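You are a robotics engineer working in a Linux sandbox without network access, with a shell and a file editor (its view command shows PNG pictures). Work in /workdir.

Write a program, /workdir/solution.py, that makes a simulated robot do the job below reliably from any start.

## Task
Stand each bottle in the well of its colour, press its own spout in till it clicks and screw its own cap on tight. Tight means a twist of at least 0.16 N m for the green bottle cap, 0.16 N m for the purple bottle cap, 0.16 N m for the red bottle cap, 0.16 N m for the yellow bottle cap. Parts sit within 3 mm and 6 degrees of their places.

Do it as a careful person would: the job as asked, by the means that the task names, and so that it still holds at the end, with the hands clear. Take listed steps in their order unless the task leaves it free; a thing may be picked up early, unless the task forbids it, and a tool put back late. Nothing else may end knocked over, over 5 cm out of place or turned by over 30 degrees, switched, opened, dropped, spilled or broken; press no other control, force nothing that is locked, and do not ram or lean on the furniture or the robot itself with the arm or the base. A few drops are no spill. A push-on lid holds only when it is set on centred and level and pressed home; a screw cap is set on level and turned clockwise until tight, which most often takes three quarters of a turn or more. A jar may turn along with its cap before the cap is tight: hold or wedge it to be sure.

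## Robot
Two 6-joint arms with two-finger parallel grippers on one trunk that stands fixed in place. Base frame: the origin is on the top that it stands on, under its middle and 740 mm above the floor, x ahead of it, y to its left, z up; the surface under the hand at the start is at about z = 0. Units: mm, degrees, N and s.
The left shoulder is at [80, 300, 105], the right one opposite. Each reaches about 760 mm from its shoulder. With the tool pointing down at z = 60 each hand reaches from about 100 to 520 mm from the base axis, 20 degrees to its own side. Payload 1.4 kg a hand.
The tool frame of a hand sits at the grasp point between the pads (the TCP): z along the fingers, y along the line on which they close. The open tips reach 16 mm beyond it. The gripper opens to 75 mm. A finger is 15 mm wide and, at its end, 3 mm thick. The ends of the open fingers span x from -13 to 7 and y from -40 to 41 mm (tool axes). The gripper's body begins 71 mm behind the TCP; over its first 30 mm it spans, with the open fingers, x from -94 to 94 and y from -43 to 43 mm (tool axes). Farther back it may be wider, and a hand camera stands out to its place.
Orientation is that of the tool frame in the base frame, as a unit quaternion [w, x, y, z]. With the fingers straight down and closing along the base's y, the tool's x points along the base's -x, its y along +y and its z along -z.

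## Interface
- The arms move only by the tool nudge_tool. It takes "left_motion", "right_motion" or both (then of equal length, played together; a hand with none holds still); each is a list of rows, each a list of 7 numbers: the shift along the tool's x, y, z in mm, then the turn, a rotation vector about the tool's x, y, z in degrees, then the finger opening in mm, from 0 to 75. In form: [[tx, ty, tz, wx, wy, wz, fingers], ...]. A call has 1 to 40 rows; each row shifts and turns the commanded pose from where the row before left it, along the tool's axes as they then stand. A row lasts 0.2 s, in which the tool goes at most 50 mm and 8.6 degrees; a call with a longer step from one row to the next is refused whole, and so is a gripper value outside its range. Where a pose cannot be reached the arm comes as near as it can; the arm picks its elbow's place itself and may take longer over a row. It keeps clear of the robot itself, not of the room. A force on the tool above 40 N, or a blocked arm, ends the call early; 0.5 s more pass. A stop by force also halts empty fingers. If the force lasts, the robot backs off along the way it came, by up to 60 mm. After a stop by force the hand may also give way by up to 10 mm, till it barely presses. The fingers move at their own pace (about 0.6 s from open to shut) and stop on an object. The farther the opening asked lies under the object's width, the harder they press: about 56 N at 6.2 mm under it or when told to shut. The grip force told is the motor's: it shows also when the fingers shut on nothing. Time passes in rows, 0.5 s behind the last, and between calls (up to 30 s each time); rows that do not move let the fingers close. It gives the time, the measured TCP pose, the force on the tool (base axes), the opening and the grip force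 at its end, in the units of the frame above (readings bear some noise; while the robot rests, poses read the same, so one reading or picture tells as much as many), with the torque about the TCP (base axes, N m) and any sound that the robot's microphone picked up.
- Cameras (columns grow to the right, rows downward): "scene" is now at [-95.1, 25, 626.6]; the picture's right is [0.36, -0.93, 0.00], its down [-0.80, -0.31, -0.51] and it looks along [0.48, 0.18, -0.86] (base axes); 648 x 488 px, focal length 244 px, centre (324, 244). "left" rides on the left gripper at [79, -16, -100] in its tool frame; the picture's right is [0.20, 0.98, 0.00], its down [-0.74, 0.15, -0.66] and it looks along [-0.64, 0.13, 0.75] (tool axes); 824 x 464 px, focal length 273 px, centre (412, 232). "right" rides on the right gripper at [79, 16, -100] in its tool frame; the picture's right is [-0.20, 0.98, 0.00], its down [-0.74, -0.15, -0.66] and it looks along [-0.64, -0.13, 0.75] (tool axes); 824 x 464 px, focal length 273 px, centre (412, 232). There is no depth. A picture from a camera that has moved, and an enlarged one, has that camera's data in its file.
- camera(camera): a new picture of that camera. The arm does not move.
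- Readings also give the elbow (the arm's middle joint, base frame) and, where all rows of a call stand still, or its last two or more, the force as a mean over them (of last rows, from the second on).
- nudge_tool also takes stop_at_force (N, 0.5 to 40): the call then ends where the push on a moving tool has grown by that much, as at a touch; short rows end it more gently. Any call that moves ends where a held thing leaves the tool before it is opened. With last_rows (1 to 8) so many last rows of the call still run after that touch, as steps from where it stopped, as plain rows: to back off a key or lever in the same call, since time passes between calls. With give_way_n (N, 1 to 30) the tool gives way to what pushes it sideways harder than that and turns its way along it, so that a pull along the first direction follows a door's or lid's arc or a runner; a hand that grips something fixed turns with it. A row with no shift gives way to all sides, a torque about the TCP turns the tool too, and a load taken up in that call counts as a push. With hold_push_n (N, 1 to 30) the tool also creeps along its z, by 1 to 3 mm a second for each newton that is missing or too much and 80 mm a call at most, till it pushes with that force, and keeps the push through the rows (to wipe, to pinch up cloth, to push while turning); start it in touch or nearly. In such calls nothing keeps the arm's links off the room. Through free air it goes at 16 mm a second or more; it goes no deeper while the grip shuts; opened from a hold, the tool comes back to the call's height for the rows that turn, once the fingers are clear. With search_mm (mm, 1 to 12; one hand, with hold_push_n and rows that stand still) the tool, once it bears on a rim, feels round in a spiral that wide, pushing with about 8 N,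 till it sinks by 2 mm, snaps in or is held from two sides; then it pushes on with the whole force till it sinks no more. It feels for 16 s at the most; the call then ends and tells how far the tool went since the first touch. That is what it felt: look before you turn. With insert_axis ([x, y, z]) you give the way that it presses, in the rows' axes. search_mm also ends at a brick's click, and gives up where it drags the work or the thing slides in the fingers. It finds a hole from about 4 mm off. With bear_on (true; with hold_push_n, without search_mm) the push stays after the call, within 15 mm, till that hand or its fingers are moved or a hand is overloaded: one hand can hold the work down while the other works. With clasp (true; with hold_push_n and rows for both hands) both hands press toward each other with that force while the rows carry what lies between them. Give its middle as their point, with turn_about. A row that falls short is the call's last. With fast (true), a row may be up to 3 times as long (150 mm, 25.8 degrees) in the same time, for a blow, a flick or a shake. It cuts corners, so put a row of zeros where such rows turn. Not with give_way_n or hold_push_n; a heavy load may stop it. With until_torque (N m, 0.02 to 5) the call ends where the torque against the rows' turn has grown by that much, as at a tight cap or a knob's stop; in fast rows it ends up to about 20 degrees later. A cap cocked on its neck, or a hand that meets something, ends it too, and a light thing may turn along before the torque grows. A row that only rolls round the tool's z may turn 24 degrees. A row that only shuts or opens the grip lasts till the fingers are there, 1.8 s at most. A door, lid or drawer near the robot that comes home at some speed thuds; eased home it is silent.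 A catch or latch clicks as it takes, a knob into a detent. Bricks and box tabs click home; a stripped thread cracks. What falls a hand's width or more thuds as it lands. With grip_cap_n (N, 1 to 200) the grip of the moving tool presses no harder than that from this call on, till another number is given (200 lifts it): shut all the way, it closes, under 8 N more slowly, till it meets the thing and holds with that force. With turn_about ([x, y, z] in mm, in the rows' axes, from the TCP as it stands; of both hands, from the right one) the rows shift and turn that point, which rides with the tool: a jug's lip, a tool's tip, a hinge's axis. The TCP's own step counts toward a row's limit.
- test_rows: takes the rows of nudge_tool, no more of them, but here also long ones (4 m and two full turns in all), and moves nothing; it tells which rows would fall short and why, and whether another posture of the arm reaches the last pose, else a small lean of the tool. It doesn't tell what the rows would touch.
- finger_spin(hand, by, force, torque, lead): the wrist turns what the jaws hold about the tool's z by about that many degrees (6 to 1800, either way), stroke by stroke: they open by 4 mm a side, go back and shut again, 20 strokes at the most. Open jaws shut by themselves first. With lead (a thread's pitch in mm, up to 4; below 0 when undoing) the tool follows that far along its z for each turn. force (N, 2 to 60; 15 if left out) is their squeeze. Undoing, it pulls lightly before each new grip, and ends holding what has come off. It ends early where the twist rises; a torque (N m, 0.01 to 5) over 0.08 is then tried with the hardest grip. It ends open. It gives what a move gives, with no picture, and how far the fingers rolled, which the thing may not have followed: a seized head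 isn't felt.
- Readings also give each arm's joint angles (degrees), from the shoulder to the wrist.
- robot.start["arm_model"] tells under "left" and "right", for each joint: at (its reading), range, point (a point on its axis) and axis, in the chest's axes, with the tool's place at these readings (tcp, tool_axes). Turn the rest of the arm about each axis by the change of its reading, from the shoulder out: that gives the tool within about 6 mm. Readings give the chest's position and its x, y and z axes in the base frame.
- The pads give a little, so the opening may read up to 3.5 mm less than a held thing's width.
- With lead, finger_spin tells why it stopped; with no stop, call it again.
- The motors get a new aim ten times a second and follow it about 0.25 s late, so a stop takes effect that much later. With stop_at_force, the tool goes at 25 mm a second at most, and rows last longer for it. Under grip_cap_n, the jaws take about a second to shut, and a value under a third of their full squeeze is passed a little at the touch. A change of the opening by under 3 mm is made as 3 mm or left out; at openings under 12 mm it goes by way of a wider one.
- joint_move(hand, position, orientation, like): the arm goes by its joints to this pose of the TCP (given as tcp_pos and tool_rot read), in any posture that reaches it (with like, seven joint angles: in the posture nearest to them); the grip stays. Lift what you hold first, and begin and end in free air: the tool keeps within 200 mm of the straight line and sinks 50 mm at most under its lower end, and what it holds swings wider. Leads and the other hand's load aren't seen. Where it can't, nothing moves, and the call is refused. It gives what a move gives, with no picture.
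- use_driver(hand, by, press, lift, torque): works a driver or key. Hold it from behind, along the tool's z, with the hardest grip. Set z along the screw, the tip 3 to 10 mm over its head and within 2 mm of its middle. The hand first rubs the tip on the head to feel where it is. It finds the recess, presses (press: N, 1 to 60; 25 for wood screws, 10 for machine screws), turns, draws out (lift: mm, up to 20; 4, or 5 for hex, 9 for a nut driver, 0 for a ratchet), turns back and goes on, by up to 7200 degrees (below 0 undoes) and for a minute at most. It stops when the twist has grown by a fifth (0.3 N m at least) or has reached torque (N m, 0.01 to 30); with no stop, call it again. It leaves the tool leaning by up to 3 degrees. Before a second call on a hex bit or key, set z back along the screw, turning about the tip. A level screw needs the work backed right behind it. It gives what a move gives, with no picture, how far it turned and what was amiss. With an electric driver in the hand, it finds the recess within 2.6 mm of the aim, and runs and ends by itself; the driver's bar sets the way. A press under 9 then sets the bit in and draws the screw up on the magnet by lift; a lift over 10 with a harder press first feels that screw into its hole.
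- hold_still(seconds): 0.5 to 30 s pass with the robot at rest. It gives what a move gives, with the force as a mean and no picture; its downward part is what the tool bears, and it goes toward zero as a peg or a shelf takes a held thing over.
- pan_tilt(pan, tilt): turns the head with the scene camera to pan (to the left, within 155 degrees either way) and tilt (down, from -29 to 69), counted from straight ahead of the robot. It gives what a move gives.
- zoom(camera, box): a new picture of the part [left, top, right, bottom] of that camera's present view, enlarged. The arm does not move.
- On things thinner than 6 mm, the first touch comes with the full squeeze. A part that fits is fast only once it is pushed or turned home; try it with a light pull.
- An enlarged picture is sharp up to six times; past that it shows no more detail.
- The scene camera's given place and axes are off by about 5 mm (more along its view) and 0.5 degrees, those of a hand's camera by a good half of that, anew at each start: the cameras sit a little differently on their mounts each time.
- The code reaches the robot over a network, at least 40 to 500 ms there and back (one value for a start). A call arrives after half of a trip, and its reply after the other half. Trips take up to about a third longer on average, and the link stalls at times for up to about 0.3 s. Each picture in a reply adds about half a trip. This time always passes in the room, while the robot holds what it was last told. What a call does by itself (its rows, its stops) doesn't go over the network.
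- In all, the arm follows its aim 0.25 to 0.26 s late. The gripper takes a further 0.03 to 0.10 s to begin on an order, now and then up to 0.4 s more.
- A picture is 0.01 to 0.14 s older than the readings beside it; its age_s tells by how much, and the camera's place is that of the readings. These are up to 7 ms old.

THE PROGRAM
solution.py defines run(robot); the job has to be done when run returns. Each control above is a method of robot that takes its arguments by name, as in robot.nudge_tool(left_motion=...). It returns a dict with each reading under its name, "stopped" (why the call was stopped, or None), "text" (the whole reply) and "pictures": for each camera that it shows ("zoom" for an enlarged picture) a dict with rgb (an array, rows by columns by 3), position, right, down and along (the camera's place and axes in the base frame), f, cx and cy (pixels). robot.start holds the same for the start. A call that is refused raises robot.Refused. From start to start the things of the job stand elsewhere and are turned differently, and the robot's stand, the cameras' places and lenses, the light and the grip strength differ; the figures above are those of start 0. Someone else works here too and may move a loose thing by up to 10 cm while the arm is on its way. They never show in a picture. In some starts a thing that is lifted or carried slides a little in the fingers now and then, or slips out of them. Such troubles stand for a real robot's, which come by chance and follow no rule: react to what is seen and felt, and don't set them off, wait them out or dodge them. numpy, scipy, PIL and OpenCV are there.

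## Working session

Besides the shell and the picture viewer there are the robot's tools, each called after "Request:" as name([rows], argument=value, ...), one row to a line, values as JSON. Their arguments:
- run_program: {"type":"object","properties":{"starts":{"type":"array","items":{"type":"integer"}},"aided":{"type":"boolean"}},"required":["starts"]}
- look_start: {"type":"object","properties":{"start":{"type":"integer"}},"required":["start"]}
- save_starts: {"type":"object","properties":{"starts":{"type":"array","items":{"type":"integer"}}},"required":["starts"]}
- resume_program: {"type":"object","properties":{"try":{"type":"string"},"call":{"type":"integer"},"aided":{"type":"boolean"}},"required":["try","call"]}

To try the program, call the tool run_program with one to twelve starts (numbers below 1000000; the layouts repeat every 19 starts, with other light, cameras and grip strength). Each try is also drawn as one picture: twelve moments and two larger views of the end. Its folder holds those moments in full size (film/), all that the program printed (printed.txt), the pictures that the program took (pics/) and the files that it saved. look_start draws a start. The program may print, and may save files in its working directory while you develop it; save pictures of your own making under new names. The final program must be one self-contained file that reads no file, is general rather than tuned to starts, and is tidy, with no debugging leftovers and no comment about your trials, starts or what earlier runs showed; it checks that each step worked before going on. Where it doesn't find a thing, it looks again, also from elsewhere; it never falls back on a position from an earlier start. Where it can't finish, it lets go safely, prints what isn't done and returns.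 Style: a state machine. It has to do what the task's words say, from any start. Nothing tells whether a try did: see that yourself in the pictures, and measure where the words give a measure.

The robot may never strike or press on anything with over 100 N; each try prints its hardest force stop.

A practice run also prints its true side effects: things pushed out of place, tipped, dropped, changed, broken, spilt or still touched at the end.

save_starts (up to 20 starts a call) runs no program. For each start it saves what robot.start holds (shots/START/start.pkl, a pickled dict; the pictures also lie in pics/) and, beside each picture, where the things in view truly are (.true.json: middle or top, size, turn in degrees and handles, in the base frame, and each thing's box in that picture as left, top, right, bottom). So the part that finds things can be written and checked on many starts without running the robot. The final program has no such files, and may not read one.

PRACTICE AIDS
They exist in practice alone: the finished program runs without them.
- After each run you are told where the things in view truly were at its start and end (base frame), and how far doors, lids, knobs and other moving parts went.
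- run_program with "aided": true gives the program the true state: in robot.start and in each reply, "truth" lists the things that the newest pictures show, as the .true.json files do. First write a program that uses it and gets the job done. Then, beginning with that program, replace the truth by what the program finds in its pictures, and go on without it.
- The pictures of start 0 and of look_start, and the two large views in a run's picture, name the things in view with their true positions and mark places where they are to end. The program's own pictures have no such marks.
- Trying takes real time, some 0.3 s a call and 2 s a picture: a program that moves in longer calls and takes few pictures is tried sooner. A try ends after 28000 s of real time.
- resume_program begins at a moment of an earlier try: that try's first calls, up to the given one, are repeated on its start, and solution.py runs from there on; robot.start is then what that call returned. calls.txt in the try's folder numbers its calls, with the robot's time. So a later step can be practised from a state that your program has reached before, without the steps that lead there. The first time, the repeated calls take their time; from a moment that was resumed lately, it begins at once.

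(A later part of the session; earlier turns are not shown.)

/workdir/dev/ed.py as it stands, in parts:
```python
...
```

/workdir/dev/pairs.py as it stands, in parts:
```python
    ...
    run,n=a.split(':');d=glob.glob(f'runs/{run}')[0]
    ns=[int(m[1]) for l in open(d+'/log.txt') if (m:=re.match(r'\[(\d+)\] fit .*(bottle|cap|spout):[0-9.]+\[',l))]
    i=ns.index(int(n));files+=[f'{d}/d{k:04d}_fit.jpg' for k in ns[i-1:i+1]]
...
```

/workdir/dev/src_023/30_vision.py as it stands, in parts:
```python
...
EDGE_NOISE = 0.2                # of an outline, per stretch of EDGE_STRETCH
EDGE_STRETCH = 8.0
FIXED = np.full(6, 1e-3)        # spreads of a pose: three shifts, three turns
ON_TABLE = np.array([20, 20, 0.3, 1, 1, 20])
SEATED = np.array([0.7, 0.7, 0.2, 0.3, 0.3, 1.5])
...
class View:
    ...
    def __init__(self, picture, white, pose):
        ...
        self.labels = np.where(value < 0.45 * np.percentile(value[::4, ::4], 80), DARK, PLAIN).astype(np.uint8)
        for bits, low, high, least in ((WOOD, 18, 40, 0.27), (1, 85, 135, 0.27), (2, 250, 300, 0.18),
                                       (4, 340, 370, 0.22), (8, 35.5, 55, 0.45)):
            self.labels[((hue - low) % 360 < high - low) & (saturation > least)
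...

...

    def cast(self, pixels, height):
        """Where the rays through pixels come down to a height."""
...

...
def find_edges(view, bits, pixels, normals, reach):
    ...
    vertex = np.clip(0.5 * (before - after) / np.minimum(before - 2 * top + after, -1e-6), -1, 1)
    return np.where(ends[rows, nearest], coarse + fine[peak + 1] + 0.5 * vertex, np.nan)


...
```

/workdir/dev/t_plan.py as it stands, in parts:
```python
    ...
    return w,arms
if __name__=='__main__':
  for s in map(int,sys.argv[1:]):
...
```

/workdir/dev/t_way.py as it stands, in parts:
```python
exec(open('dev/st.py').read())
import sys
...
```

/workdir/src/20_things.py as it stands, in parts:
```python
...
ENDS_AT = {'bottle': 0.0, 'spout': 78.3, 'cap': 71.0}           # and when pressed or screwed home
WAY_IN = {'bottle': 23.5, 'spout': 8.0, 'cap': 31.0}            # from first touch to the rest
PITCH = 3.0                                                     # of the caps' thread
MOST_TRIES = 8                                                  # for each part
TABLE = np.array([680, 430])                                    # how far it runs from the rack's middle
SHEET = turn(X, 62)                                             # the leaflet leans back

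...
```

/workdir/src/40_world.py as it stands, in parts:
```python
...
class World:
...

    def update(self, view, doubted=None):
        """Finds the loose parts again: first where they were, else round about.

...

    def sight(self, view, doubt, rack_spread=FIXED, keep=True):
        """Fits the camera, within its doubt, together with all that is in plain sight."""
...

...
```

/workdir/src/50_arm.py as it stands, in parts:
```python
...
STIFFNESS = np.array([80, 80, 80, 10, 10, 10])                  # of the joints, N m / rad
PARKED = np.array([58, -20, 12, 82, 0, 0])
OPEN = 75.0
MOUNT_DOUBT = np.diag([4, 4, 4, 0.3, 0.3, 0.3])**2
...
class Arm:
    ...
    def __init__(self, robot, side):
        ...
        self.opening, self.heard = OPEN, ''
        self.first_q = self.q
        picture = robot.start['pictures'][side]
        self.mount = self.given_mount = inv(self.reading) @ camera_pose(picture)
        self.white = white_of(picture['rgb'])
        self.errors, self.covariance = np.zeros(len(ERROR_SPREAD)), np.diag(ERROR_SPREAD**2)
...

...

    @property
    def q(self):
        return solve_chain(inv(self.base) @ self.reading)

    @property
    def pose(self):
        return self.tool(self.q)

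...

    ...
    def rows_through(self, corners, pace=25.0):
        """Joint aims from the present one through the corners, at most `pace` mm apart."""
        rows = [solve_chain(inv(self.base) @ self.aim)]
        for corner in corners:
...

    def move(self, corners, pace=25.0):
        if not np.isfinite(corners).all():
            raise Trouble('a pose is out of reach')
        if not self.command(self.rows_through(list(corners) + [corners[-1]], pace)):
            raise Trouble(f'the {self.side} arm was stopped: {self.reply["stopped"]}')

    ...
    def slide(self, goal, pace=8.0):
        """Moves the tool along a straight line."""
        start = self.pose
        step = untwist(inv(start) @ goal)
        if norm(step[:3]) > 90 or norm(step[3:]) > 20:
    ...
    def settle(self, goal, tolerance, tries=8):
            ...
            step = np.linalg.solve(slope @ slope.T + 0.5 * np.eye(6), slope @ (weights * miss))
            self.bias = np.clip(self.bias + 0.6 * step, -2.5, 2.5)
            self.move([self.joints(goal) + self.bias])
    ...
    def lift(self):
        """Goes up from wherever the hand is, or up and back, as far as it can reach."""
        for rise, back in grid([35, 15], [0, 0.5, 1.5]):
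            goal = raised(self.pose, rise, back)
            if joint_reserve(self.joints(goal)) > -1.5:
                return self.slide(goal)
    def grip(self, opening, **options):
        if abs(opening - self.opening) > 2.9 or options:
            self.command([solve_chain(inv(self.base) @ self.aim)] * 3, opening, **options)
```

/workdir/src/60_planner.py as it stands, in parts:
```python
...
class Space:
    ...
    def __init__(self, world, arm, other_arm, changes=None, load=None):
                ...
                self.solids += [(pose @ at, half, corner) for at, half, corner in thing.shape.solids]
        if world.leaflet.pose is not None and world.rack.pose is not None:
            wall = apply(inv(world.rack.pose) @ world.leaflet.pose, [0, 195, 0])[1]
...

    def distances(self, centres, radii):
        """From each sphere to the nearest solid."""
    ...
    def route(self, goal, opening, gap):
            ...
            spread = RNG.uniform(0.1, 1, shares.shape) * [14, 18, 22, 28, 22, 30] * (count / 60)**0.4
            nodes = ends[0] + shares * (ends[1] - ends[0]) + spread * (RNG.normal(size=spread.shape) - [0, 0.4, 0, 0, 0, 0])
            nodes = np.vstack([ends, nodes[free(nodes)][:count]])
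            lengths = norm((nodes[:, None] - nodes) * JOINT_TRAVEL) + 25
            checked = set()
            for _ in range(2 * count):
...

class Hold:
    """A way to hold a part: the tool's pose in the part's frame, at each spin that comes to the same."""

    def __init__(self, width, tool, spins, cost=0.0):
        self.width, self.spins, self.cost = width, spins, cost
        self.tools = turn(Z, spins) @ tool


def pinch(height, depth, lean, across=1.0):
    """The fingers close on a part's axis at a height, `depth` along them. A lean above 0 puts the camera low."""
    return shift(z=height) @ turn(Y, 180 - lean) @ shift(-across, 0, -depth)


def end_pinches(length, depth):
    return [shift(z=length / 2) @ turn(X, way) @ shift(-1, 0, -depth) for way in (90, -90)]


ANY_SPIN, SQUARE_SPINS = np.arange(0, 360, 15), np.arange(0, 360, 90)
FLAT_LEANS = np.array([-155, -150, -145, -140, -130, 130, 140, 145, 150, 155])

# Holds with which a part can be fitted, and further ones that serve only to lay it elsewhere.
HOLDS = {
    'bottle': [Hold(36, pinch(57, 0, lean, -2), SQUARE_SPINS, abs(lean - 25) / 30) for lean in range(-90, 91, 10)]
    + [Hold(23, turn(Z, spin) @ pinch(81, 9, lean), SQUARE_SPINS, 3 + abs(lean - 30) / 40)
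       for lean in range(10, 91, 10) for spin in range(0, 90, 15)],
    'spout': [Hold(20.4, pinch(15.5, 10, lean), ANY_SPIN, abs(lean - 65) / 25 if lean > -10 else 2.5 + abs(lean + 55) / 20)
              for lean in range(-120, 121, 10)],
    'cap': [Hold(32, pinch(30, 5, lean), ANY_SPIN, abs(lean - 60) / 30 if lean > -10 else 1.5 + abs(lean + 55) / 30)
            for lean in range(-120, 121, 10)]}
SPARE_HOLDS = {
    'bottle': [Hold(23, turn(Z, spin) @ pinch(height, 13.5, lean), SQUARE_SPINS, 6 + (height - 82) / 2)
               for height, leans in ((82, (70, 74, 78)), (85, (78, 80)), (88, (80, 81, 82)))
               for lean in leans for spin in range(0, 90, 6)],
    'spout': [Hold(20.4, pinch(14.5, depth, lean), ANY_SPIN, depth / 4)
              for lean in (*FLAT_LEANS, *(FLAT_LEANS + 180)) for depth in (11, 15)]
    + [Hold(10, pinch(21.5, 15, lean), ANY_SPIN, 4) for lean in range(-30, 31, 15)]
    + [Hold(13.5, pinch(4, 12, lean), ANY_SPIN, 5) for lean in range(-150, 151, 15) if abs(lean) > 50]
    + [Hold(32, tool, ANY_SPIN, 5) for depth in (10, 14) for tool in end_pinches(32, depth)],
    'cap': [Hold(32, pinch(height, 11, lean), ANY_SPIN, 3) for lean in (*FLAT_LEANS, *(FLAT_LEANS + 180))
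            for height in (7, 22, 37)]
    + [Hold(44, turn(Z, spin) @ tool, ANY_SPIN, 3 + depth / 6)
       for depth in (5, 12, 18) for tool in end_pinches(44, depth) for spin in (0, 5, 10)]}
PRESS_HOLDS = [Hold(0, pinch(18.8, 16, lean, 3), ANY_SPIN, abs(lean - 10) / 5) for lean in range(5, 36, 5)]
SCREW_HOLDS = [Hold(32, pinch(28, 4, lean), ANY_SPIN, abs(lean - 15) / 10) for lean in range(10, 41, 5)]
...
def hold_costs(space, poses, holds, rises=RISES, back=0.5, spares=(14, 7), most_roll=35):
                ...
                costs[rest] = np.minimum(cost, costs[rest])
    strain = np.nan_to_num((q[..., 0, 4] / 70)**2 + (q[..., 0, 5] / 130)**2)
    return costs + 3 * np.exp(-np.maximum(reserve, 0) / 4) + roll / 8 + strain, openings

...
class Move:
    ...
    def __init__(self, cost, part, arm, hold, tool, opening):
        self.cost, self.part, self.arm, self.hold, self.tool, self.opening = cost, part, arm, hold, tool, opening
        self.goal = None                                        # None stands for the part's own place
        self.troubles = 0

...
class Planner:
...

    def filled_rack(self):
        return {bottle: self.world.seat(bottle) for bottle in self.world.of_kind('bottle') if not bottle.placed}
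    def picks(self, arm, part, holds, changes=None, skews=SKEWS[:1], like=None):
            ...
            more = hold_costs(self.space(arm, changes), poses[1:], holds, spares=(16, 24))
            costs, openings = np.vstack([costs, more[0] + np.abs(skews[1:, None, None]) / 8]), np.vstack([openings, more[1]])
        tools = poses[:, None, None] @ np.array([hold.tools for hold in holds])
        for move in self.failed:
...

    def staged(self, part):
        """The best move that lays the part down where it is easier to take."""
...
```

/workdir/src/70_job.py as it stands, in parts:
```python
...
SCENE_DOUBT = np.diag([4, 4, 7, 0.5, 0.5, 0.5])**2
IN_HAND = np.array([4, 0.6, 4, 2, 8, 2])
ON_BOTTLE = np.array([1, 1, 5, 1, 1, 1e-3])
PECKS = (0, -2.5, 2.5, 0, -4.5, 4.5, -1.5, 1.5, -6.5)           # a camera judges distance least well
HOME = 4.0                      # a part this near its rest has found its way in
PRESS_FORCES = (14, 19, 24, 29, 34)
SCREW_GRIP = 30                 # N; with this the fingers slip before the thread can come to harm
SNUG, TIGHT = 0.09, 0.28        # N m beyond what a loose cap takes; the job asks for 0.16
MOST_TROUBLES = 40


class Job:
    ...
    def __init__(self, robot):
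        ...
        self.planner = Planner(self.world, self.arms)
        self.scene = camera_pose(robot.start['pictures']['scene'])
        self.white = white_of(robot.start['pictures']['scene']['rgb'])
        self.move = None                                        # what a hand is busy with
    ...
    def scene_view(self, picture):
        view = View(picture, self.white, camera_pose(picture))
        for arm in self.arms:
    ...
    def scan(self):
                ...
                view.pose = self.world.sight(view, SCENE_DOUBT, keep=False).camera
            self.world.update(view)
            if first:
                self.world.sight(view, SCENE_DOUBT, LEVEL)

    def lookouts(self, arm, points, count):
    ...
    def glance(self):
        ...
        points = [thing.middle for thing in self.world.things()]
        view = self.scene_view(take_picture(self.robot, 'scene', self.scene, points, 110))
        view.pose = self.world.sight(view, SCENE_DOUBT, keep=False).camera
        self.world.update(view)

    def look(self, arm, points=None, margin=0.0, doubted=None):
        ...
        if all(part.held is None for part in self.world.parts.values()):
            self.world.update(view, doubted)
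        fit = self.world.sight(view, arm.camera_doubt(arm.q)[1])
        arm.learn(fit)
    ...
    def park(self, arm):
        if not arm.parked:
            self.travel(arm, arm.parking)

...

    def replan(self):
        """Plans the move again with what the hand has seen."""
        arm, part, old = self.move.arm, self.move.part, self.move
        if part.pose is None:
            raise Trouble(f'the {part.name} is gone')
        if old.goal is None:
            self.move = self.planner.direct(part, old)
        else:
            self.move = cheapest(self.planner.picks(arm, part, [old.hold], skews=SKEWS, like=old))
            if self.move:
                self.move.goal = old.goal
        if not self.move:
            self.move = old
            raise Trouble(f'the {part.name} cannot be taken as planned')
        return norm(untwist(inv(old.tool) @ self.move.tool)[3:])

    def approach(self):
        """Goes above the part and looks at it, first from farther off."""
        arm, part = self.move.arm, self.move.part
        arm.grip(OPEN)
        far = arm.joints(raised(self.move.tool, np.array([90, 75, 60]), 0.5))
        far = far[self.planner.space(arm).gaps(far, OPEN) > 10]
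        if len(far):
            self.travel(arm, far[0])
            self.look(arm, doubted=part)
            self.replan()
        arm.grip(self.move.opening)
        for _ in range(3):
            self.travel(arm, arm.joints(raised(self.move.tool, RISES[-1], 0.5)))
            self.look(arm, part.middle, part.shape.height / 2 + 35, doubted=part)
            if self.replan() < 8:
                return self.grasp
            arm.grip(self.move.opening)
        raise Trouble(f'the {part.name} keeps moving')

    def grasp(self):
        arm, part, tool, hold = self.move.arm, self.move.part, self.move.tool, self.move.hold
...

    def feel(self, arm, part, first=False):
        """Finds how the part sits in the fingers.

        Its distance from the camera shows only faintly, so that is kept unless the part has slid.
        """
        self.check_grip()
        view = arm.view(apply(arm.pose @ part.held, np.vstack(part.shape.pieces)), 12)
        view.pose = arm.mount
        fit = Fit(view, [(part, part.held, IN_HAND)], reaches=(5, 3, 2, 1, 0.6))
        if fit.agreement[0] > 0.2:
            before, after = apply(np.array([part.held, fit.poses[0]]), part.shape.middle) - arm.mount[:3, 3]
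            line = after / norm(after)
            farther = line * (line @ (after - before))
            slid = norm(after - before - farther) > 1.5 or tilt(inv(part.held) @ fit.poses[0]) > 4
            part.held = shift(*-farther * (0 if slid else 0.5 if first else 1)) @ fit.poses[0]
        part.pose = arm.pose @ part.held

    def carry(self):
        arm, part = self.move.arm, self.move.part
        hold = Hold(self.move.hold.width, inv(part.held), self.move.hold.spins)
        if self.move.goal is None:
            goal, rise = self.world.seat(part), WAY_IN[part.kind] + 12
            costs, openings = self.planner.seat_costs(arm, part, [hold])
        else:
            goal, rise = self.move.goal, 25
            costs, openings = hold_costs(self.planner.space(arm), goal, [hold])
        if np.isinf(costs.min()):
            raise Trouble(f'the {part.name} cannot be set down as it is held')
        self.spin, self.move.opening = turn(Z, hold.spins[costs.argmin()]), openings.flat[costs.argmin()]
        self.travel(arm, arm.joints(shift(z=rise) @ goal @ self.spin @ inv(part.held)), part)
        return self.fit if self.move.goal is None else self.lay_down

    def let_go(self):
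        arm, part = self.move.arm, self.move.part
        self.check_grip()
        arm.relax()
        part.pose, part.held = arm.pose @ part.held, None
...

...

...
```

```bash
cd /workdir && cp -r src dev/src_029 && python - <<'E'
exec(open('dev/ed.py').read())
sub('30',"(2, 250, 300, 0.18),\n                                       (4, 340, 370, 0.22)","(2, 250, 330, 0.18),\n                                       (4, 335, 370, 0.22)")
sub('30',"""    return np.where(ends[rows, nearest], coarse""","""    clear = ends[rows, nearest] & (norm(colours[:, 0] - colours[:, -1]) > 3 * EDGE_CONTRAST)
    return np.where(clear, coarse""")
sub('30',"EDGE_STRETCH = 8.0\n","EDGE_STRETCH = 8.0\nEDGE_CONTRAST = 8.0             # the least step in colour across an edge\n")
E
cat > dev/t_feel.py <<'E'
exec(open('dev/st.py').read())
import re
def seqs():
    for d in sorted(glob.glob('runs/02[35]_*')):
        run=d[5:];cur=None;out=[]
        for l in open(d+'/log.txt'):
            if '== grasp' in l: cur=[];out.append(cur)
            elif cur is not None and (m:=re.match(r'\[(\d+)\] fit .*(bottle|cap|spout):[0-9.]+\[',l)): cur.append(int(m[1]))
        for ns in out:
            if ns and glob.glob(f'{d}/s{ns[0]:04d}_carry.pkl'): yield run,ns
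if __name__=='__main__':
  TIGHT_=np.array([2,0.5,2,1,3,1]);R=[]
  for run,ns in seqs():
    j=U(open(glob.glob(f'runs/{run}/s{ns[0]:04d}_carry.pkl')[0],'rb')).load()[0];m=j.move;arm=m.arm;part=m.part
    held=inv(m.hold.tools[0])
    for k,n in enumerate(ns[:3]):
        v=handview(arm,picture(run,n));v.pose=arm.mount
        F=[Fit(v,[(part,held,TIGHT_)],reaches=(2,1.5,1,0.6)),Fit(v,[(part,held,IN_HAND)],reaches=(5,3,2,1,0.6))]
        F+=[Fit(v,[(part,held@shift(z=dz),IN_HAND)],reaches=(5,3,2,1,0.6)) for dz in(-7,7)]
        A=[f.agreement[0] for f in F];D=[untwist(inv(held)@f.poses[0]) for f in F]
        i=int(np.argmax(np.array(A)+[0.15,0.05,0,0]))
        R.append((run,n,k,part.name,A,D,i,held,[f.poses[0] for f in F]))
        if max(A)>0.2: held=F[i].poses[0]
  pickle.dump(R,open('data/feel.pkl','wb'))
  for r in R:
    run,n,k,name,A,D,i=r[:7]
    if i or max(A)-A[0]>0.08 or A[i]<0.3: print(run[2:].replace('_start',':'),n,k,name,np.round(np.array(A)*100).astype(int),i,D[int(np.argmax(A))].round(0))
  print(len(R))
E
time python dev/t_feel.py
```

```text
Traceback (most recent call last):
  File "/workdir/dev/t_feel.py", line 17, in <module>
    v=handview(arm,picture(run,n));v.pose=arm.mount
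                   ~~~~~~~^^^^^^^
  File "<string>", line 14, in picture
ValueError: 301 is not in list

real	0m14.757s
user	0m14.100s
sys	0m0.547s
```

```bash
cd /workdir && sed -i 's/        v=handview(arm,picture(run,n));v.pose=arm.mount/        try: v=handview(arm,picture(run,n));v.pose=arm.mount\n        except ValueError: break/' dev/t_feel.py && time python dev/t_feel.py
```

```text
3:0 106 0 purple cap [22 22 23 24] 0 [ 1. -0.  1.  1.  3. -0.]
3:0 108 1 purple cap [29 29 28 30] 0 [-0.  0.  3.  1.  4. -0.]
3:0 378 0 green spout [33 32 60 33] 2 [-3. -0. -2. -0. 15.  0.]
3:0 380 1 green spout [40 58 56 58] 1 [-1. -1.  5. -0.  8.  0.]
3:0 465 0 purple spout [12 19 15 22] 0 [ 1. -0.  4. -0.  6.  0.]
3:0 467 1 purple spout [16 16 10 15] 0 [-0.  0.  0.  0.  0.  0.]
3:1 189 1 purple bottle [25 25 24 22] 0 [-2. -0. -3.  0.  2.  0.]
3:1 401 1 green spout [25 24  7 24] 0 [-0.  0. -0.  0.  0.  0.]
3:16 490 0 green spout [16 20 11 21] 0 [ 1.  0.  1.  0.  1. -0.]
3:16 494 1 green spout [15 17 10 18] 0 [ 3. -0.  1. -0. -2. -0.]
3:16 516 2 green spout [14 16 10 16] 0 [ 2. -0.  1. -0. -2. -0.]
3:3 386 0 green spout [63 71  9 13] 0 [-3. -2. -0.  1.  2. -1.]
3:3 500 0 purple spout [28 52 53 41] 1 [-5.  0. -2.  0. 19. -0.]
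3:3 502 1 purple spout [41 63 67 45] 1 [-3.  0. -1.  0. 13. -0.]
3:3 533 0 purple spout [42 66 53 64] 1 [  2.   0.   2.  -0. -15.  -0.]
3:3 871 1 green cap [40 37 37 49] 0 [-8.  0. -1.  1. 10.  0.]
5:23 270 1 purple spout [24 24  4 23] 0 [ 0.  0.  0.  0.  0. -0.]
5:26 235 1 red spout [ 8 11  9  4] 0 [ 1. -0.  0.  0. -3.  0.]
5:26 296 1 purple spout [26 25 11 25] 0 [-0.  0.  0.  0.  0. -0.]
5:26 359 0 yellow spout [40 67 59 62] 1 [-2. -0. -2.  0. 10.  0.]
5:27 58 0 purple spout [31 46 37 49] 1 [ 1.  0.  0. -0. -1. -0.]
5:27 60 1 purple spout [36 42 38 53] 3 [ 0.  0.  1.  0.  1. -0.]
5:27 343 1 yellow bottle [66 80 65 54] 1 [-2.  0.  0.  0.  2.  0.]
5:27 377 1 purple spout [26 26 13 10] 0 [-0.  0.  0.  1.  0.  0.]
5:27 431 0 yellow spout [20 86 88 47] 1 [-3.  1. -6.  3. -0. -0.]
5:27 438 1 yellow spout [70 76 59 78] 0 [ 1.  0.  0.  0. -1.  0.]
5:28 198 0 purple bottle [ 4 81 78 70] 1 [-6.  1. -0. -1. -0.  7.]
5:28 205 1 purple bottle [71 86 76 71] 1 [-1. -0.  6. -0.  1.  1.]
5:28 231 2 purple bottle [68 97 97 74] 1 [-3. -0. -2.  1. -3.  6.]
5:28 502 0 green spout [32 38 35 44] 0 [ 1.  0.  3. -0. -2.  0.]
5:28 504 1 green spout [33 34 34 43] 0 [ 1.  0.  1. -0. -1.  0.]
5:28 538 1 green spout [28 33  4 34] 0 [ 4. -0.  2. -0. -5. -0.]
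5:30 152 0 green bottle [40 67 67 48] 1 [-8.  2.  2.  0.  2. -0.]
5:30 235 0 purple cap [40 37 51 38] 0 [-5. -1. -0. -1. 19.  1.]
5:33 287 0 green spout [43 63 65 66] 1 [-3.  0.  1.  0. 11. -0.]
5:33 759 1 yellow cap [51 57 57 62] 0 [-1.  0.  0.  1. 10. -0.]
5:34 308 1 green spout [30 24 19 23] 0 [-0. -0.  0.  0.  0. -0.]
5:34 778 1 yellow cap [35 37 35 46] 0 [-8.  4.  5.  6. 20. -2.]
5:34 867 0 green cap [12 25 75 17] 2 [ -1.   4. -11.   6.  -1.   0.]
5:35 281 1 green spout [44 45 54 39] 0 [ 2.  0. -1.  0.  1.  0.]
5:35 341 1 purple spout [28 36 13 34] 0 [ 1.  0.  1. -0. -6. -0.]
5:35 555 1 green cap [26 29 29 27] 0 [ 1.  0. -1. -0. -4. -0.]
5:36 301 1 green spout [25 27 21 33] 0 [ 1.  0.  2.  0. -2.  0.]
356
real	0m28.046s
user	0m27.323s
sys	0m0.960s
```

```bash
cd /workdir && cat > dev/t_feelv.py <<'E'
exec(open('dev/st.py').read())
R=pickle.load(open('data/feel.pkl','rb'));ims=[]
for a in sys.argv[1:]:
    r,s,n=a.split(':');run=f'02{r}_start{s}';n=int(n)
    row=[x for x in R if x[0]==run and x[1]==n][0];n0=[x for x in R if x[0]==run and x[1]<=n and x[2]==0][-1][1]
    j=U(open(glob.glob(f'runs/{run}/s{n0:04d}_carry.pkl')[0],'rb')).load()[0];arm=j.move.arm;part=j.move.part
    v=handview(arm,picture(run,n));v.pose=arm.mount
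    im=np.clip(v.rgb*1.3,0,255).astype(np.uint8)
    m=(v.labels&part.bits>0).astype(np.uint8);cs,_=cv2.findContours(m,cv2.RETR_LIST,cv2.CHAIN_APPROX_NONE);cv2.drawContours(im,cs,-1,(255,255,255),1)
    for M,c in((row[7],(255,60,60)),(row[8][int(np.argmax(row[4]))],(0,255,255))):
        P,_=outline(v,[apply(M,p) for p in part.shape.pieces])
        for p in v.project(P)[0]: cv2.circle(im,tuple(np.round(p).astype(int)),2,c,-1)
    im=im[:,180:644].copy();cv2.putText(im,a,(5,25),0,0.9,(255,0,255),2);ims.append(im)
while len(ims)%4: ims.append(ims[0]*0)
Image.fromarray(np.vstack([np.hstack(ims[i:i+4]) for i in range(0,len(ims),4)])).save('v/m.png')
E
python dev/t_feelv.py 3:0:378 3:0:380 3:0:465 3:16:490 3:3:500 3:3:502 3:3:533 5:26:235 5:26:359 5:27:60 5:33:287 5:28:502
```

```text
(no output)
```

View /workdir/v/m.png

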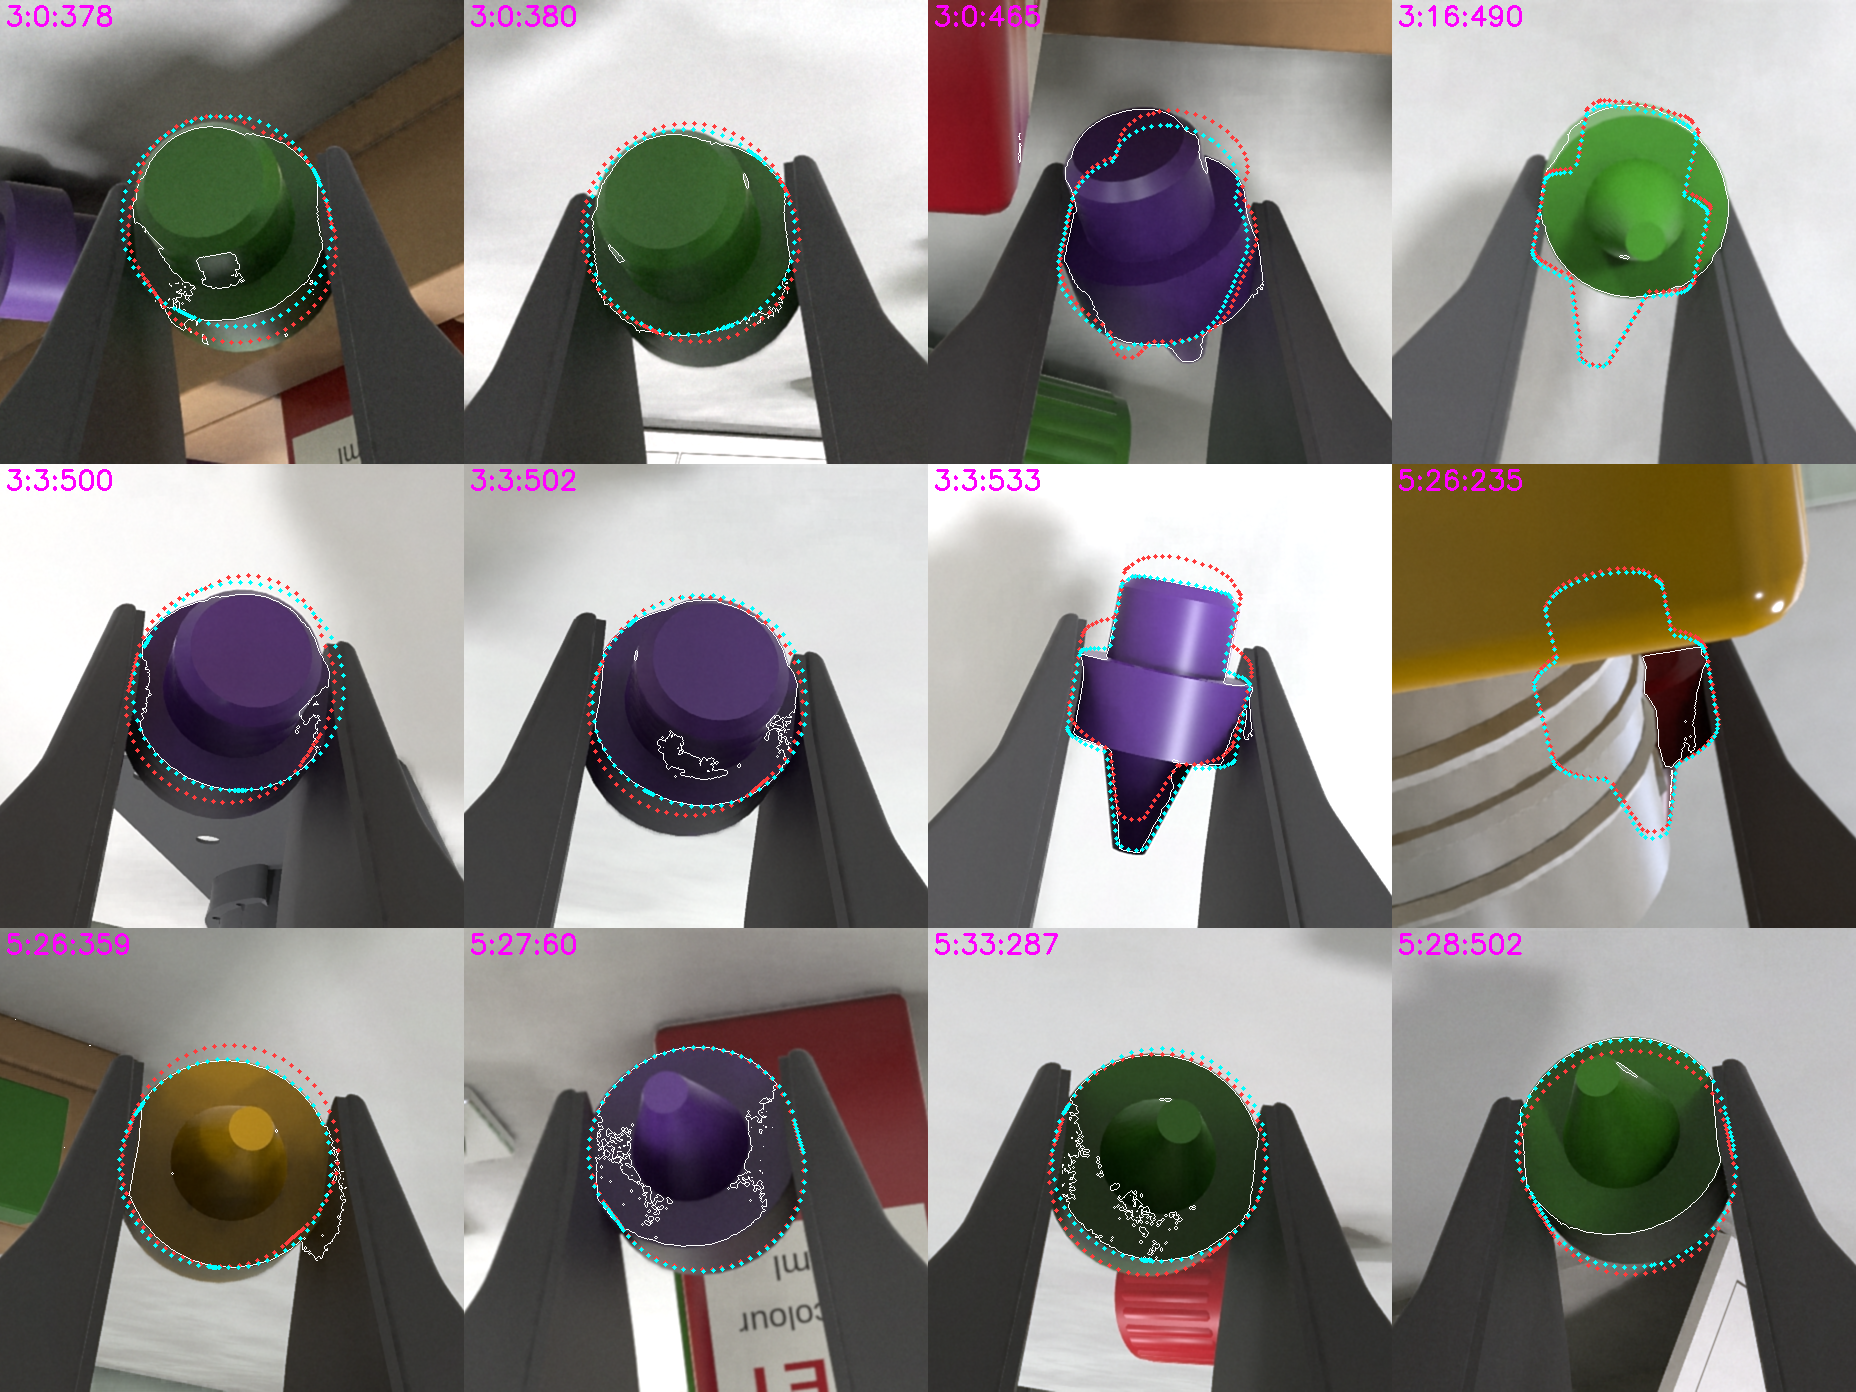

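```bash
cd /workdir && python - <<'E'
exec(open('dev/ed.py').read())
# ---- things
sub('20',"WAY_IN = {'bottle': 23.5, 'spout': 8.0, 'cap': 31.0}            # from first touch to the rest\n",
 "WAY_IN = {'bottle': 23.5, 'spout': 8.0, 'cap': 31.0}            # from first touch to the rest\n"
 "HOME = {'bottle': 12.0, 'spout': 4.0, 'cap': 4.0}               # this near its rest it has found its way in\n")
sub('20',"MOST_TRIES = 8 ","MOST_TRIES = 12")
sub('20',"TABLE = np.array([680, 430])                                    # how far it runs from the rack's middle\n",
 "TABLE = np.array([680, 430])                                    # how far it runs from the rack's middle\n"
 "WALL = 465.0                                                    # no wall is nearer behind the rack\n")
# ---- world
between('40',"    def update(self, view, doubted=None):","    def sight(",'''    def update(self, view, doubted=None, within=np.inf):
        """Finds the loose parts again: first where they were, else round about.

        Parts beyond the given distance are left alone. A doubted part is searched for afresh
        if all of it is in the picture, and given up if its place is bare.
        """
        labels = view.labels.copy()
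        view.wipe(labels, self.rack.faces, self.rack.pose, 2)
        lost = []
        for part in self.parts.values():
            if part.pose is None or part is doubted and view.frames(part):
                lost.append(part)
            elif part.placed or norm(part.middle - view.pose[:3, 3]) > within or self.confirm(view, part):
                view.wipe(labels, part.faces, part.pose, 2)
            else:
                lost.append(part)
        for part in lost:
            unexplained = labels.copy()
            if self.leaflet.pose is not None:
                view.wipe(unexplained, self.leaflet.faces, self.leaflet.pose, 3)
            found = [self.search(view, labels, part, pixels)
                     for pixels in blobs(view, unexplained, part.bits, part.shape.radius * part.shape.height / 4)
                     if self.could_be_at(part, view.cast(pixels, part.shape.height / 2).mean(0))]
            mark, pose = max(found, key=lambda hit: hit[0], default=(0, None))
            if mark > 0.9 and self.could_be_at(part, apply(pose, part.shape.middle)):
                self.record(view, part, pose)
                view.wipe(labels, part.faces, pose, 2)
            elif part is doubted and part.pose is not None and not self.confirm(view, part):
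                part.forget()

''')
sub('30',"    def cast(self",'''    def frames(self, thing):
        """Whether all of the thing is within the picture."""
        return self.shows(self.project(apply(thing.pose, np.vstack(thing.shape.pieces)))[0]).all()

    def cast(self''')
# ---- arm
sub('50',"PARKED = np.array([58, -20, 12, 82, 0, 0])\n","STRETCHED = -60.0                                               # with a straighter elbow the arm is unsteady\nFOLDED = np.array([0, -20, 12, 82, 0, 0])\nSWINGS = np.array([58, 45, 30, 15, 0])                          # outward, to park a folded arm\n")
sub('50',"        self.first_q = self.q\n","        self.first_q = self.q\n        self.parkings = FOLDED + np.outer(self.sign * SWINGS, np.eye(6)[0])\n        self.parking = self.parkings[0]\n")
sub('50','''    @property
    def parking(self):
        return PARKED * [self.sign, 1, 1, 1, 1, 1]

''','')
sub('50','''    @property
    def width(self):''','''    @property
    def aimed_q(self):
        return solve_chain(inv(self.base) @ self.aim)

    @property
    def width(self):''')
sub('50',"rows = [solve_chain(inv(self.base) @ self.aim)]","rows = [self.aimed_q]")
sub('50',"self.command([solve_chain(inv(self.base) @ self.aim)] * 3","self.command([self.aimed_q] * 3")
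sub('50','''        if not np.isfinite(corners).all():
            raise Trouble('a pose is out of reach')
''','''        if joint_reserve(np.array(corners)).min() < -5:
            raise Trouble(f'a pose is out of the {self.side} arm\\'s reach')
''')
sub('50','''        start = self.pose
        step''','''        start = self.tool(self.aimed_q - self.bias)
        step''')
sub('50',"self.bias = np.clip(self.bias + 0.6 * step, -2.5, 2.5)","self.bias = np.clip(self.bias + 0.6 * step / max(1, np.abs(step).max() / 2), -2.5, 2.5)")
sub('50','''        for rise, back in grid([35, 15], [0, 0.5, 1.5]):
            goal = raised(self.pose, rise, back)
''','''        start = max(self.pose, self.tool(self.aimed_q - self.bias), key=lambda pose: pose[Z, 3])
        for rise, back in grid([35, 15], [0, 0.5, 1.5]):
            goal = raised(start, rise, back)
''')
# ---- planner
between('60',"        if world.leaflet.pose is not None and world.rack.pose","    def distances",'''        if world.rack.pose is not None:
            self.solids.append(solid(2000, 200, 0, 2000, 0, world.rack.pose @ shift(y=-WALL - 200)))

''')
sub('60','''            nodes = ends[0] + shares * (ends[1] - ends[0]) + spread * (RNG.normal(size=spread.shape) - [0, 0.4, 0, 0, 0, 0])
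''','''            nodes = ends[0] + shares * (ends[1] - ends[0])
            nodes[::4, 1:5] = FOLDED[1:5]
            nodes += spread * (RNG.normal(size=spread.shape) - [0, 0.4, 0, 0, 0, 0])
''')
E
grep -n "PARKED" src/*.py
```

```text
src/70_job.py:130:            arm.follow([np.append(arm.q[0], PARKED[1:]), arm.parking])
```

```bash
cd /workdir && python - <<'E'
exec(open('dev/ed.py').read())
between('60',"class Hold:","PRESS_HOLDS =",'''class Hold:
    """A way to hold a part: the tool's pose in the part's frame, at each spin that comes to the same."""

    def __init__(self, width, tool, spins, cost=0.0, skew_cost=1 / 8):
        self.width, self.spins, self.cost, self.skew_cost = width, spins, cost, skew_cost
        self.tools = turn(Z, spins) @ tool


def pinch(height, depth, lean, across=1.0):
    """The fingers close on a part's axis at a height, `depth` along them. A lean above 0 puts the camera low."""
    return shift(z=height) @ turn(Y, 180 - lean) @ shift(-across, 0, -depth)


def end_pinches(length, depth, across=1.0):
    return [shift(z=length / 2) @ turn(X, way) @ shift(-across, 0, -depth) for way in (90, -90)]


ANY_SPIN, SQUARE_SPINS = np.arange(0, 360, 15), np.arange(0, 360, 90)
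FLAT_LEANS = np.array([-155, -150, -145, -140, -130, 130, 140, 145, 150, 155])

# Holds with which a part can be fitted, and further ones that serve only to lay it elsewhere.
HOLDS = {
    'bottle': [Hold(36, pinch(57, 0, lean, -2), SQUARE_SPINS, abs(lean - 25) / 30) for lean in range(-90, 91, 10)]
    + [Hold(23, turn(Z, spin) @ pinch(81, 9, lean), SQUARE_SPINS, 3 + abs(lean - 30) / 40)
       for lean in range(10, 91, 10) for spin in range(0, 90, 15)],
    'spout': [Hold(20.4, pinch(15.5, 10, lean), ANY_SPIN, abs(lean - 65) / 25) for lean in range(0, 121, 10)]
    + [Hold(20.4, pinch(max(15.5, 9.2 - 0.14 * lean), 10, lean), ANY_SPIN, 2.5 + abs(lean + 55) / 20)
       for lean in range(-70, 0, 10)],
    'cap': [Hold(32, pinch(30, 5, lean), ANY_SPIN, abs(lean - 60) / 30 if lean > -10 else 1.5 + abs(lean + 55) / 30)
            for lean in range(-120, 121, 10)]}
SPARE_HOLDS = {
    'bottle': [Hold(23, turn(Z, spin) @ pinch(height, depth, lean), SQUARE_SPINS, (height - 82 + depth) / 2)
               for height, leans in ((82, (70, 74, 78)), (85, (78, 80))) for depth in (13.5, 18)
               for lean in leans for spin in range(0, 90, 6)]
    + [Hold(36, pinch(61, depth, lean), SQUARE_SPINS, depth / 3, 1 / 3) for depth in (16, 21, 25) for lean in (66, 70, 73, 76)],
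    'spout': [Hold(20.4, pinch(14.5, depth, lean), ANY_SPIN, depth / 4)
              for lean in (*FLAT_LEANS, *(FLAT_LEANS + 180), -115, -95, -80) for depth in (11, 15)]
    + [Hold(10, pinch(21.5, 15, lean), ANY_SPIN, 4) for lean in range(-30, 31, 15)]
    + [Hold(13.5, pinch(4, 12, lean), ANY_SPIN, 5) for lean in range(-150, 151, 15) if abs(lean) > 50]
    + [Hold(32, tool, ANY_SPIN, 5) for depth in (10, 14) for tool in end_pinches(32, depth)],
    'cap': [Hold(32, pinch(height, 11, lean), ANY_SPIN, 3) for lean in (*FLAT_LEANS, *(FLAT_LEANS + 180))
            for height in (7, 22, 37)]
    + [Hold(44, turn(Z, spin) @ tool, ANY_SPIN, 3 + depth / 6 + across / 3, depth / 80)
       for depth, across in ((5, 1), (12, 1), (18, 1), (18, 6), (23, 6))
       for tool in end_pinches(44, depth, across) for spin in (0, 5, 10)]}
''')
sub('60',"""    strain = np.nan_to_num((q[..., 0, 4] / 70)**2 + (q[..., 0, 5] / 130)**2)
    return costs + 3 * np.exp(-np.maximum(reserve, 0) / 4) + roll / 8 + strain, openings""",
"""    strain = (q[..., 0, 4] / 70)**2 + (q[..., 0, 5] / 130)**2 + np.maximum(STRETCHED + 3 - q[..., 2].min(-1), 0) / 3
    return costs + 3 * np.exp(-np.maximum(reserve, 0) / 4) + roll / 8 + np.nan_to_num(strain), openings""")
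sub('60',"""            costs, openings = np.vstack([costs, more[0] + np.abs(skews[1:, None, None]) / 8]), np.vstack([openings, more[1]])
""","""            askew = np.outer(np.abs(skews[1:]), [hold.skew_cost for hold in holds])[..., None]
            costs, openings = np.vstack([costs, more[0] + askew]), np.vstack([openings, more[1]])
""")
sub('60','''    def staged(self, part):''','''    def unloading(self, move, hold):
        """Where to lay down a part as it is truly held: as planned, else elsewhere or from a little higher."""
        choices = [] if move.goal is None else [(move.goal[None], np.zeros(1))]
        choices.append(self.spots(move.part))
        for height in (0, 3, 6, 12):
            for poses, costs in choices:
                cost, pose = self.best_spot(move.arm, move.part, hold, (shift(z=height) @ poses, costs))
                if cost < np.inf:
                    return pose
        return move.origin

    def staged(self, part):''')
sub('60',"        self.goal = None                                        # None stands for the part's own place\n",
"        self.origin, self.goal = part.pose, None                # no goal stands for the part's own place\n")
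sub('60','''    def filled_rack(self):''','''    def parking(self, arm):
        """The folded posture farthest out that leaves enough room."""
        return arm.parkings[np.minimum(self.space(arm).gaps(arm.parkings, OPEN), 15).argmax()]

    def filled_rack(self):''')
# ---- job
sub('70',"IN_HAND = np.array([4, 0.6, 4, 2, 8, 2])\n","GRIPPED = np.array([2, 0.5, 2, 1, 1.5, 1])\nSLID = np.array([4, 0.6, 4, 2, 8, 2])\n")
sub('70',"HOME = 4.0                      # a part this near its rest has found its way in\n","")
sub('70',"        self.scene = camera_pose(robot.start['pictures']['scene'])\n","        self.head = camera_pose(robot.start['pictures']['scene'])\n        self.head_mount = np.eye(4)                             # how far its camera is from that\n")
sub('70',"view = View(picture, self.white, camera_pose(picture))","view = View(picture, self.white, camera_pose(picture) @ self.head_mount)")
sub('70',"""                self.world.sight(view, SCENE_DOUBT, LEVEL)
""","""                self.head_mount = inv(view.pose) @ self.world.sight(view, SCENE_DOUBT, LEVEL).camera
""")
sub('70',"""        view = self.scene_view(take_picture(self.robot, 'scene', self.scene, points, 110))
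        view.pose = self.world.sight(view, SCENE_DOUBT, keep=False).camera
        self.world.update(view)
""","""        view = self.scene_view(take_picture(self.robot, 'scene', self.head, points, 110))
        view.pose = self.world.sight(view, SCENE_DOUBT / 9, keep=False).camera
        self.world.update(view)
""")
sub('70',"            self.world.update(view, doubted)\n","            self.world.update(view, doubted, NEAR_SIGHT)\n")
sub('70',"MOST_TROUBLES = 40\n","NEAR_SIGHT = 330.0              # beyond this the head's camera places a part better than a hand's\nMOST_TROUBLES = 40\n")
sub('70',"""                self.world.update(view)
                if learnt""","""                self.world.update(view, within=NEAR_SIGHT)
                if learnt""")
sub('70',"""        if not arm.parked:
            self.travel""","""        arm.parking = self.planner.parking(arm)
        if not arm.parked:
            self.travel""")
sub('70',"np.append(arm.q[0], PARKED[1:])","np.append(arm.q[0], FOLDED[1:])")
between('70',"    def replan(self):","    def grasp(self):",'''    def replan(self):
        """Plans the move again with what the hand has seen. Gives how far its tool turned, if it still works."""
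        arm, part, old = self.move.arm, self.move.part, self.move
        if part.pose is None:
            self.move = None
        elif old.goal is None:
            self.move = self.planner.direct(part, old)
        else:
            self.move = cheapest(self.planner.picks(arm, part, [old.hold], skews=SKEWS, like=old))
            if self.move:
                self.move.goal = old.goal
        return self.move and norm(untwist(inv(old.tool) @ self.move.tool)[3:])

    def approach(self):
        """Goes above the part and looks at it, first from farther off."""
        arm, part = self.move.arm, self.move.part
        arm.grip(OPEN)
        far = np.vstack([arm.joints(raised(self.move.tool, np.array([90, 75, 60]), back)) for back in (0.5, 1, 1.5)])
        far = far[(self.planner.space(arm).gaps(far, OPEN) > 10) & (far[:, 2] > STRETCHED)]
        if len(far):
            self.travel(arm, far[0])
            self.look(arm, doubted=part)
            if self.replan() is None:
                return self.choose
        for _ in range(3):
            arm.grip(self.move.opening)
            self.travel(arm, arm.joints(raised(self.move.tool, RISES[-1], 0.5)))
            self.look(arm, part.middle, part.shape.height / 2 + 35, doubted=part)
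            turned = self.replan()
            if turned is None:
                return self.choose
            if turned < 8:
                return self.grasp
        raise Trouble(f'the {part.name} keeps moving')

''')
between('70',"    def feel(self","    def let_go(self):",'''    def feel(self, arm, part, first=False):
        """Finds how the part sits in the fingers, taking it to have slid only if that shows clearly.

        Seen end on, its sides mirror the room, and its distance from the camera always shows only faintly.
        """
        self.check_grip()
        view = arm.view(apply(arm.pose @ part.held, np.vstack(part.shape.pieces)), 12)
        view.pose = arm.mount
        line = apply(part.held, part.shape.middle) - arm.mount[:3, 3]
        line /= norm(line)
        fits = [Fit(view, [(part, part.held, GRIPPED)], reaches=(2, 1.5, 1, 0.6))]
        for along in (0, -7, 7) if abs(line @ part.held[:3, Z]) < 0.8 else ():
            fits.append(Fit(view, [(part, part.held @ shift(z=along), SLID)], reaches=(5, 3, 2, 1, 0.6)))
        best = max(fits, key=lambda fit: fit.agreement[0] + 0.13 * (fit is fits[0]))
        if best.agreement[0] > 0.2:
            farther = line * (line @ apply(best.poses[0] - part.held, part.shape.middle))
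            doubt = 0 if best is not fits[0] else 0.5 if first else 1
            part.held = shift(*-doubt * farther) @ best.poses[0]
        part.pose = arm.pose @ part.held

    def carry(self):
        move, arm, part = self.move, self.move.arm, self.move.part
        hold = Hold(move.hold.width, inv(part.held), move.hold.spins)
        goal, rise = self.world.seat(part), WAY_IN[part.kind] + 12
        costs, openings = self.planner.seat_costs(arm, part, [hold])
        if move.goal is not None or move.troubles or np.isinf(costs.min()):
            move.goal = move.origin if move.troubles > 2 else self.planner.unloading(move, hold)
            goal, rise = move.goal, 25
            costs, openings = hold_costs(self.planner.space(arm), goal, [hold])
        self.spin = turn(Z, hold.spins[costs.argmin()])
        move.opening = openings.flat[costs.argmin()] or move.opening
        self.travel(arm, arm.joints(shift(z=rise) @ goal @ self.spin @ inv(part.held)), part)
        return self.fit if move.goal is None else self.lay_down

''')
s=open('src/70_job.py').read()
s=s.replace("        arm = self.move.arm\n\n        def height():","        arm, home = self.move.arm, HOME[self.move.part.kind]\n\n        def height():").replace("before > HOME:","before > home:").replace("if height() <= HOME or height() > max(before - 2.5, goal + 4):","if height() <= 4 or height() > max(before - 2.5, goal + 4):").replace("return height() <= HOME","return height() <= home")
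open('src/70_job.py','w').write(s)
sub('70',"if not arm.command([q + arm.lead_for(q, [0, 0, -force])] * 3) or","if not arm.command(arm.rows_through([q + arm.lead_for(q, [0, 0, -force])] * 3, 12)) or")
between('70',"        arm.relax()\n        if self.holding() and","        if part.held is not None:",'''        if self.holding() and move.troubles < 5:
            if move.troubles == 1:
                arm.lift()
            else:
                move.goal = None
            return self.carry
''')
E
sed -n '/def recover/,/def report/p' src/70_job.py; python dev/t_reach.py 2 4 8 11 14
```

```text
    def recover(self):
        """After a step that went wrong: lifts the hand clear, and lays down what it still holds."""
        if not self.move:
            return self.choose
        move, arm, part = self.move, self.move.arm, self.move.part
        move.troubles += 1
        self.planner.failed.append(move)
        if self.holding() and move.troubles < 5:
            if move.troubles == 1:
                arm.lift()
            else:
                move.goal = None
            return self.carry
        if part.held is not None:
            part.forget()
        self.move = None
        arm.grip(min(max(arm.width + 8, move.opening), OPEN))
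        arm.lift()
        self.look(arm)
        return self.choose

    def report(self):
2 rack [ 381.5 -256.7] leaf [  10.7 -221.4] bases [ 621.2 -165.7] [196.5 258.2] | rc d648 c7 w44 el-52 pitch45; yc d726 c8 w32 el-62 pitch34; ps d628 c4 w20.4 el-57 pitch50; rs d687 c7 w20.4 el-51 pitch38
4 rack [451.5 186.1] leaf [   0.1 -235.9] bases [-193.5  358.9] [-621.  -62.] | pb d616 c2 w36 el-45 pitch40; yb d773 NONE
8 rack [ 378.  -112.2] leaf [   7.  -255.3] bases [516.6 -65.2] [ 91.1 357.9] | rc d695 c7 w32 el-50 pitch38; rs d640 c4 w20.4 el-51 pitch40
11 rack [451.  184.9] leaf [ -74.9 -178.4] bases [-196.2  357.3] [-619.1  -68.3] | gb d655 c2 w36 el-55 pitch40; pb d730 c5 w23 el-49 pitch20
14 rack [ 381.4 -112.6] leaf [   9.1 -247.6] bases [518.9 -64.8] [ 94.9 359.7] | gc d706 c14 w44 el-58 pitch35; rc d667 c5 w44 el-48 pitch40; yc d615 c4 w32 el-46 pitch40
```

```bash
cd /workdir && cat > dev/t_far.py <<'E'
exec(open('dev/t_plan.py').read().split("if __name__")[0]);exec(open('dev/st.py').read().split("def who")[1].join(['def who','']))
for s,key in ((4,('bottle','yellow')),(14,('cap','green'))):
    w,arms=world(s)
    for a in arms: a.calibrated=True
    pl=Planner(w,arms);p=w.parts[key];a=min(arms,key=lambda a:norm(p.middle-a.base[:3,3]))
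    d=p.middle-a.base[:3,3];print(s,p.middle,a.side,'dir',np.degrees(np.arctan2(d[1],d[0])),'yaw',np.degrees(np.arctan2(*p.pose[[1,0],0 if p.upright else 2])))
    sp=pl.space(a,{p:None});R=[]
    for h in SPARE_HOLDS[p.kind]:
        T=p.pose@h.tools;q=a.joints(raised(T[:,None],RISES,0.5));r=joint_reserve(q).min(1)
        for i in np.flatnonzero((abs(T[:,2,1])<0.5)&(T[:,2,2]<0.3)&(r>-6)):
            g,t=sp.clearances(q[i],h.width+10);R.append((min(r[i],g.min(),t.min()),r[i],g.min(),t.min(),h.width,h.cost,tilt(T[i])-90,q[i,0],q[i,-1,2]))
    R.sort(key=lambda r:-r[0])
    for r in R[:6]: print('  ',np.array(r[:7]),r[7],round(r[8]))
E
python dev/t_far.py
```

```text
4 [812. 481.  44.] left dir 13.533189029944205 yaw 74.0
   [-5.  -5.   7.  14.8 23.   6.8 20. ] [ 20.3  78.6 -76.   21.7 -33.8  14.1] -76
   [-5.  -5.   4.3 16.7 23.   6.8 20. ] [ 19.1  78.6 -76.   20.  -27.2  10.8] -76
   [-5.  -5.   2.3 19.1 23.   6.8 20. ] [ 10.5  78.6 -76.   18.1  14.6  -5.4] -76
   [-5.  -5.   9.1 18.  23.   6.8 20. ] [  9.1  78.6 -76.   19.   21.4  -8.2] -76
   [-5.  -5.   9.4 16.4 23.   6.8 20. ] [  7.8  78.6 -76.   20.2  28.2 -11.3] -76
   [-5.  -5.   6.2 14.5 23.   6.8 20. ] [  6.6  78.6 -76.   22.   34.8 -14.7] -76
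14 [ 766. -284.   16.] right dir 1.2982656854853105 yaw 65.0
   [-5.  -5.  27.5 -2.3 44.   4.2 40. ] [  5.5  78.7 -76.   41.5 -22.9  20.8] -76
   [-5.  -5.  25.3 -2.  44.   5.3 45. ] [  5.1  77.2 -76.   48.  -20.8  22.3] -76
   [-5.  -5.  27.8 -4.7 44.   5.3 35. ] [  6.4  79.4 -76.   36.  -25.3  19.3] -76
   [-5.  -5.  27.2  2.5 44.   5.3 40. ] [  5.8  78.2 -76.   42.2 -23.1  20.9] -76
   [-5.  -5.  26.3  2.4 44.   6.3 45. ] [  5.3  76.7 -76.   48.5 -20.9  22.5] -76
   [-5.  -5.  27.6 -0.7 44.   6.3 35. ] [  6.6  78.9 -76.   36.5 -25.4  19.5] -76
```

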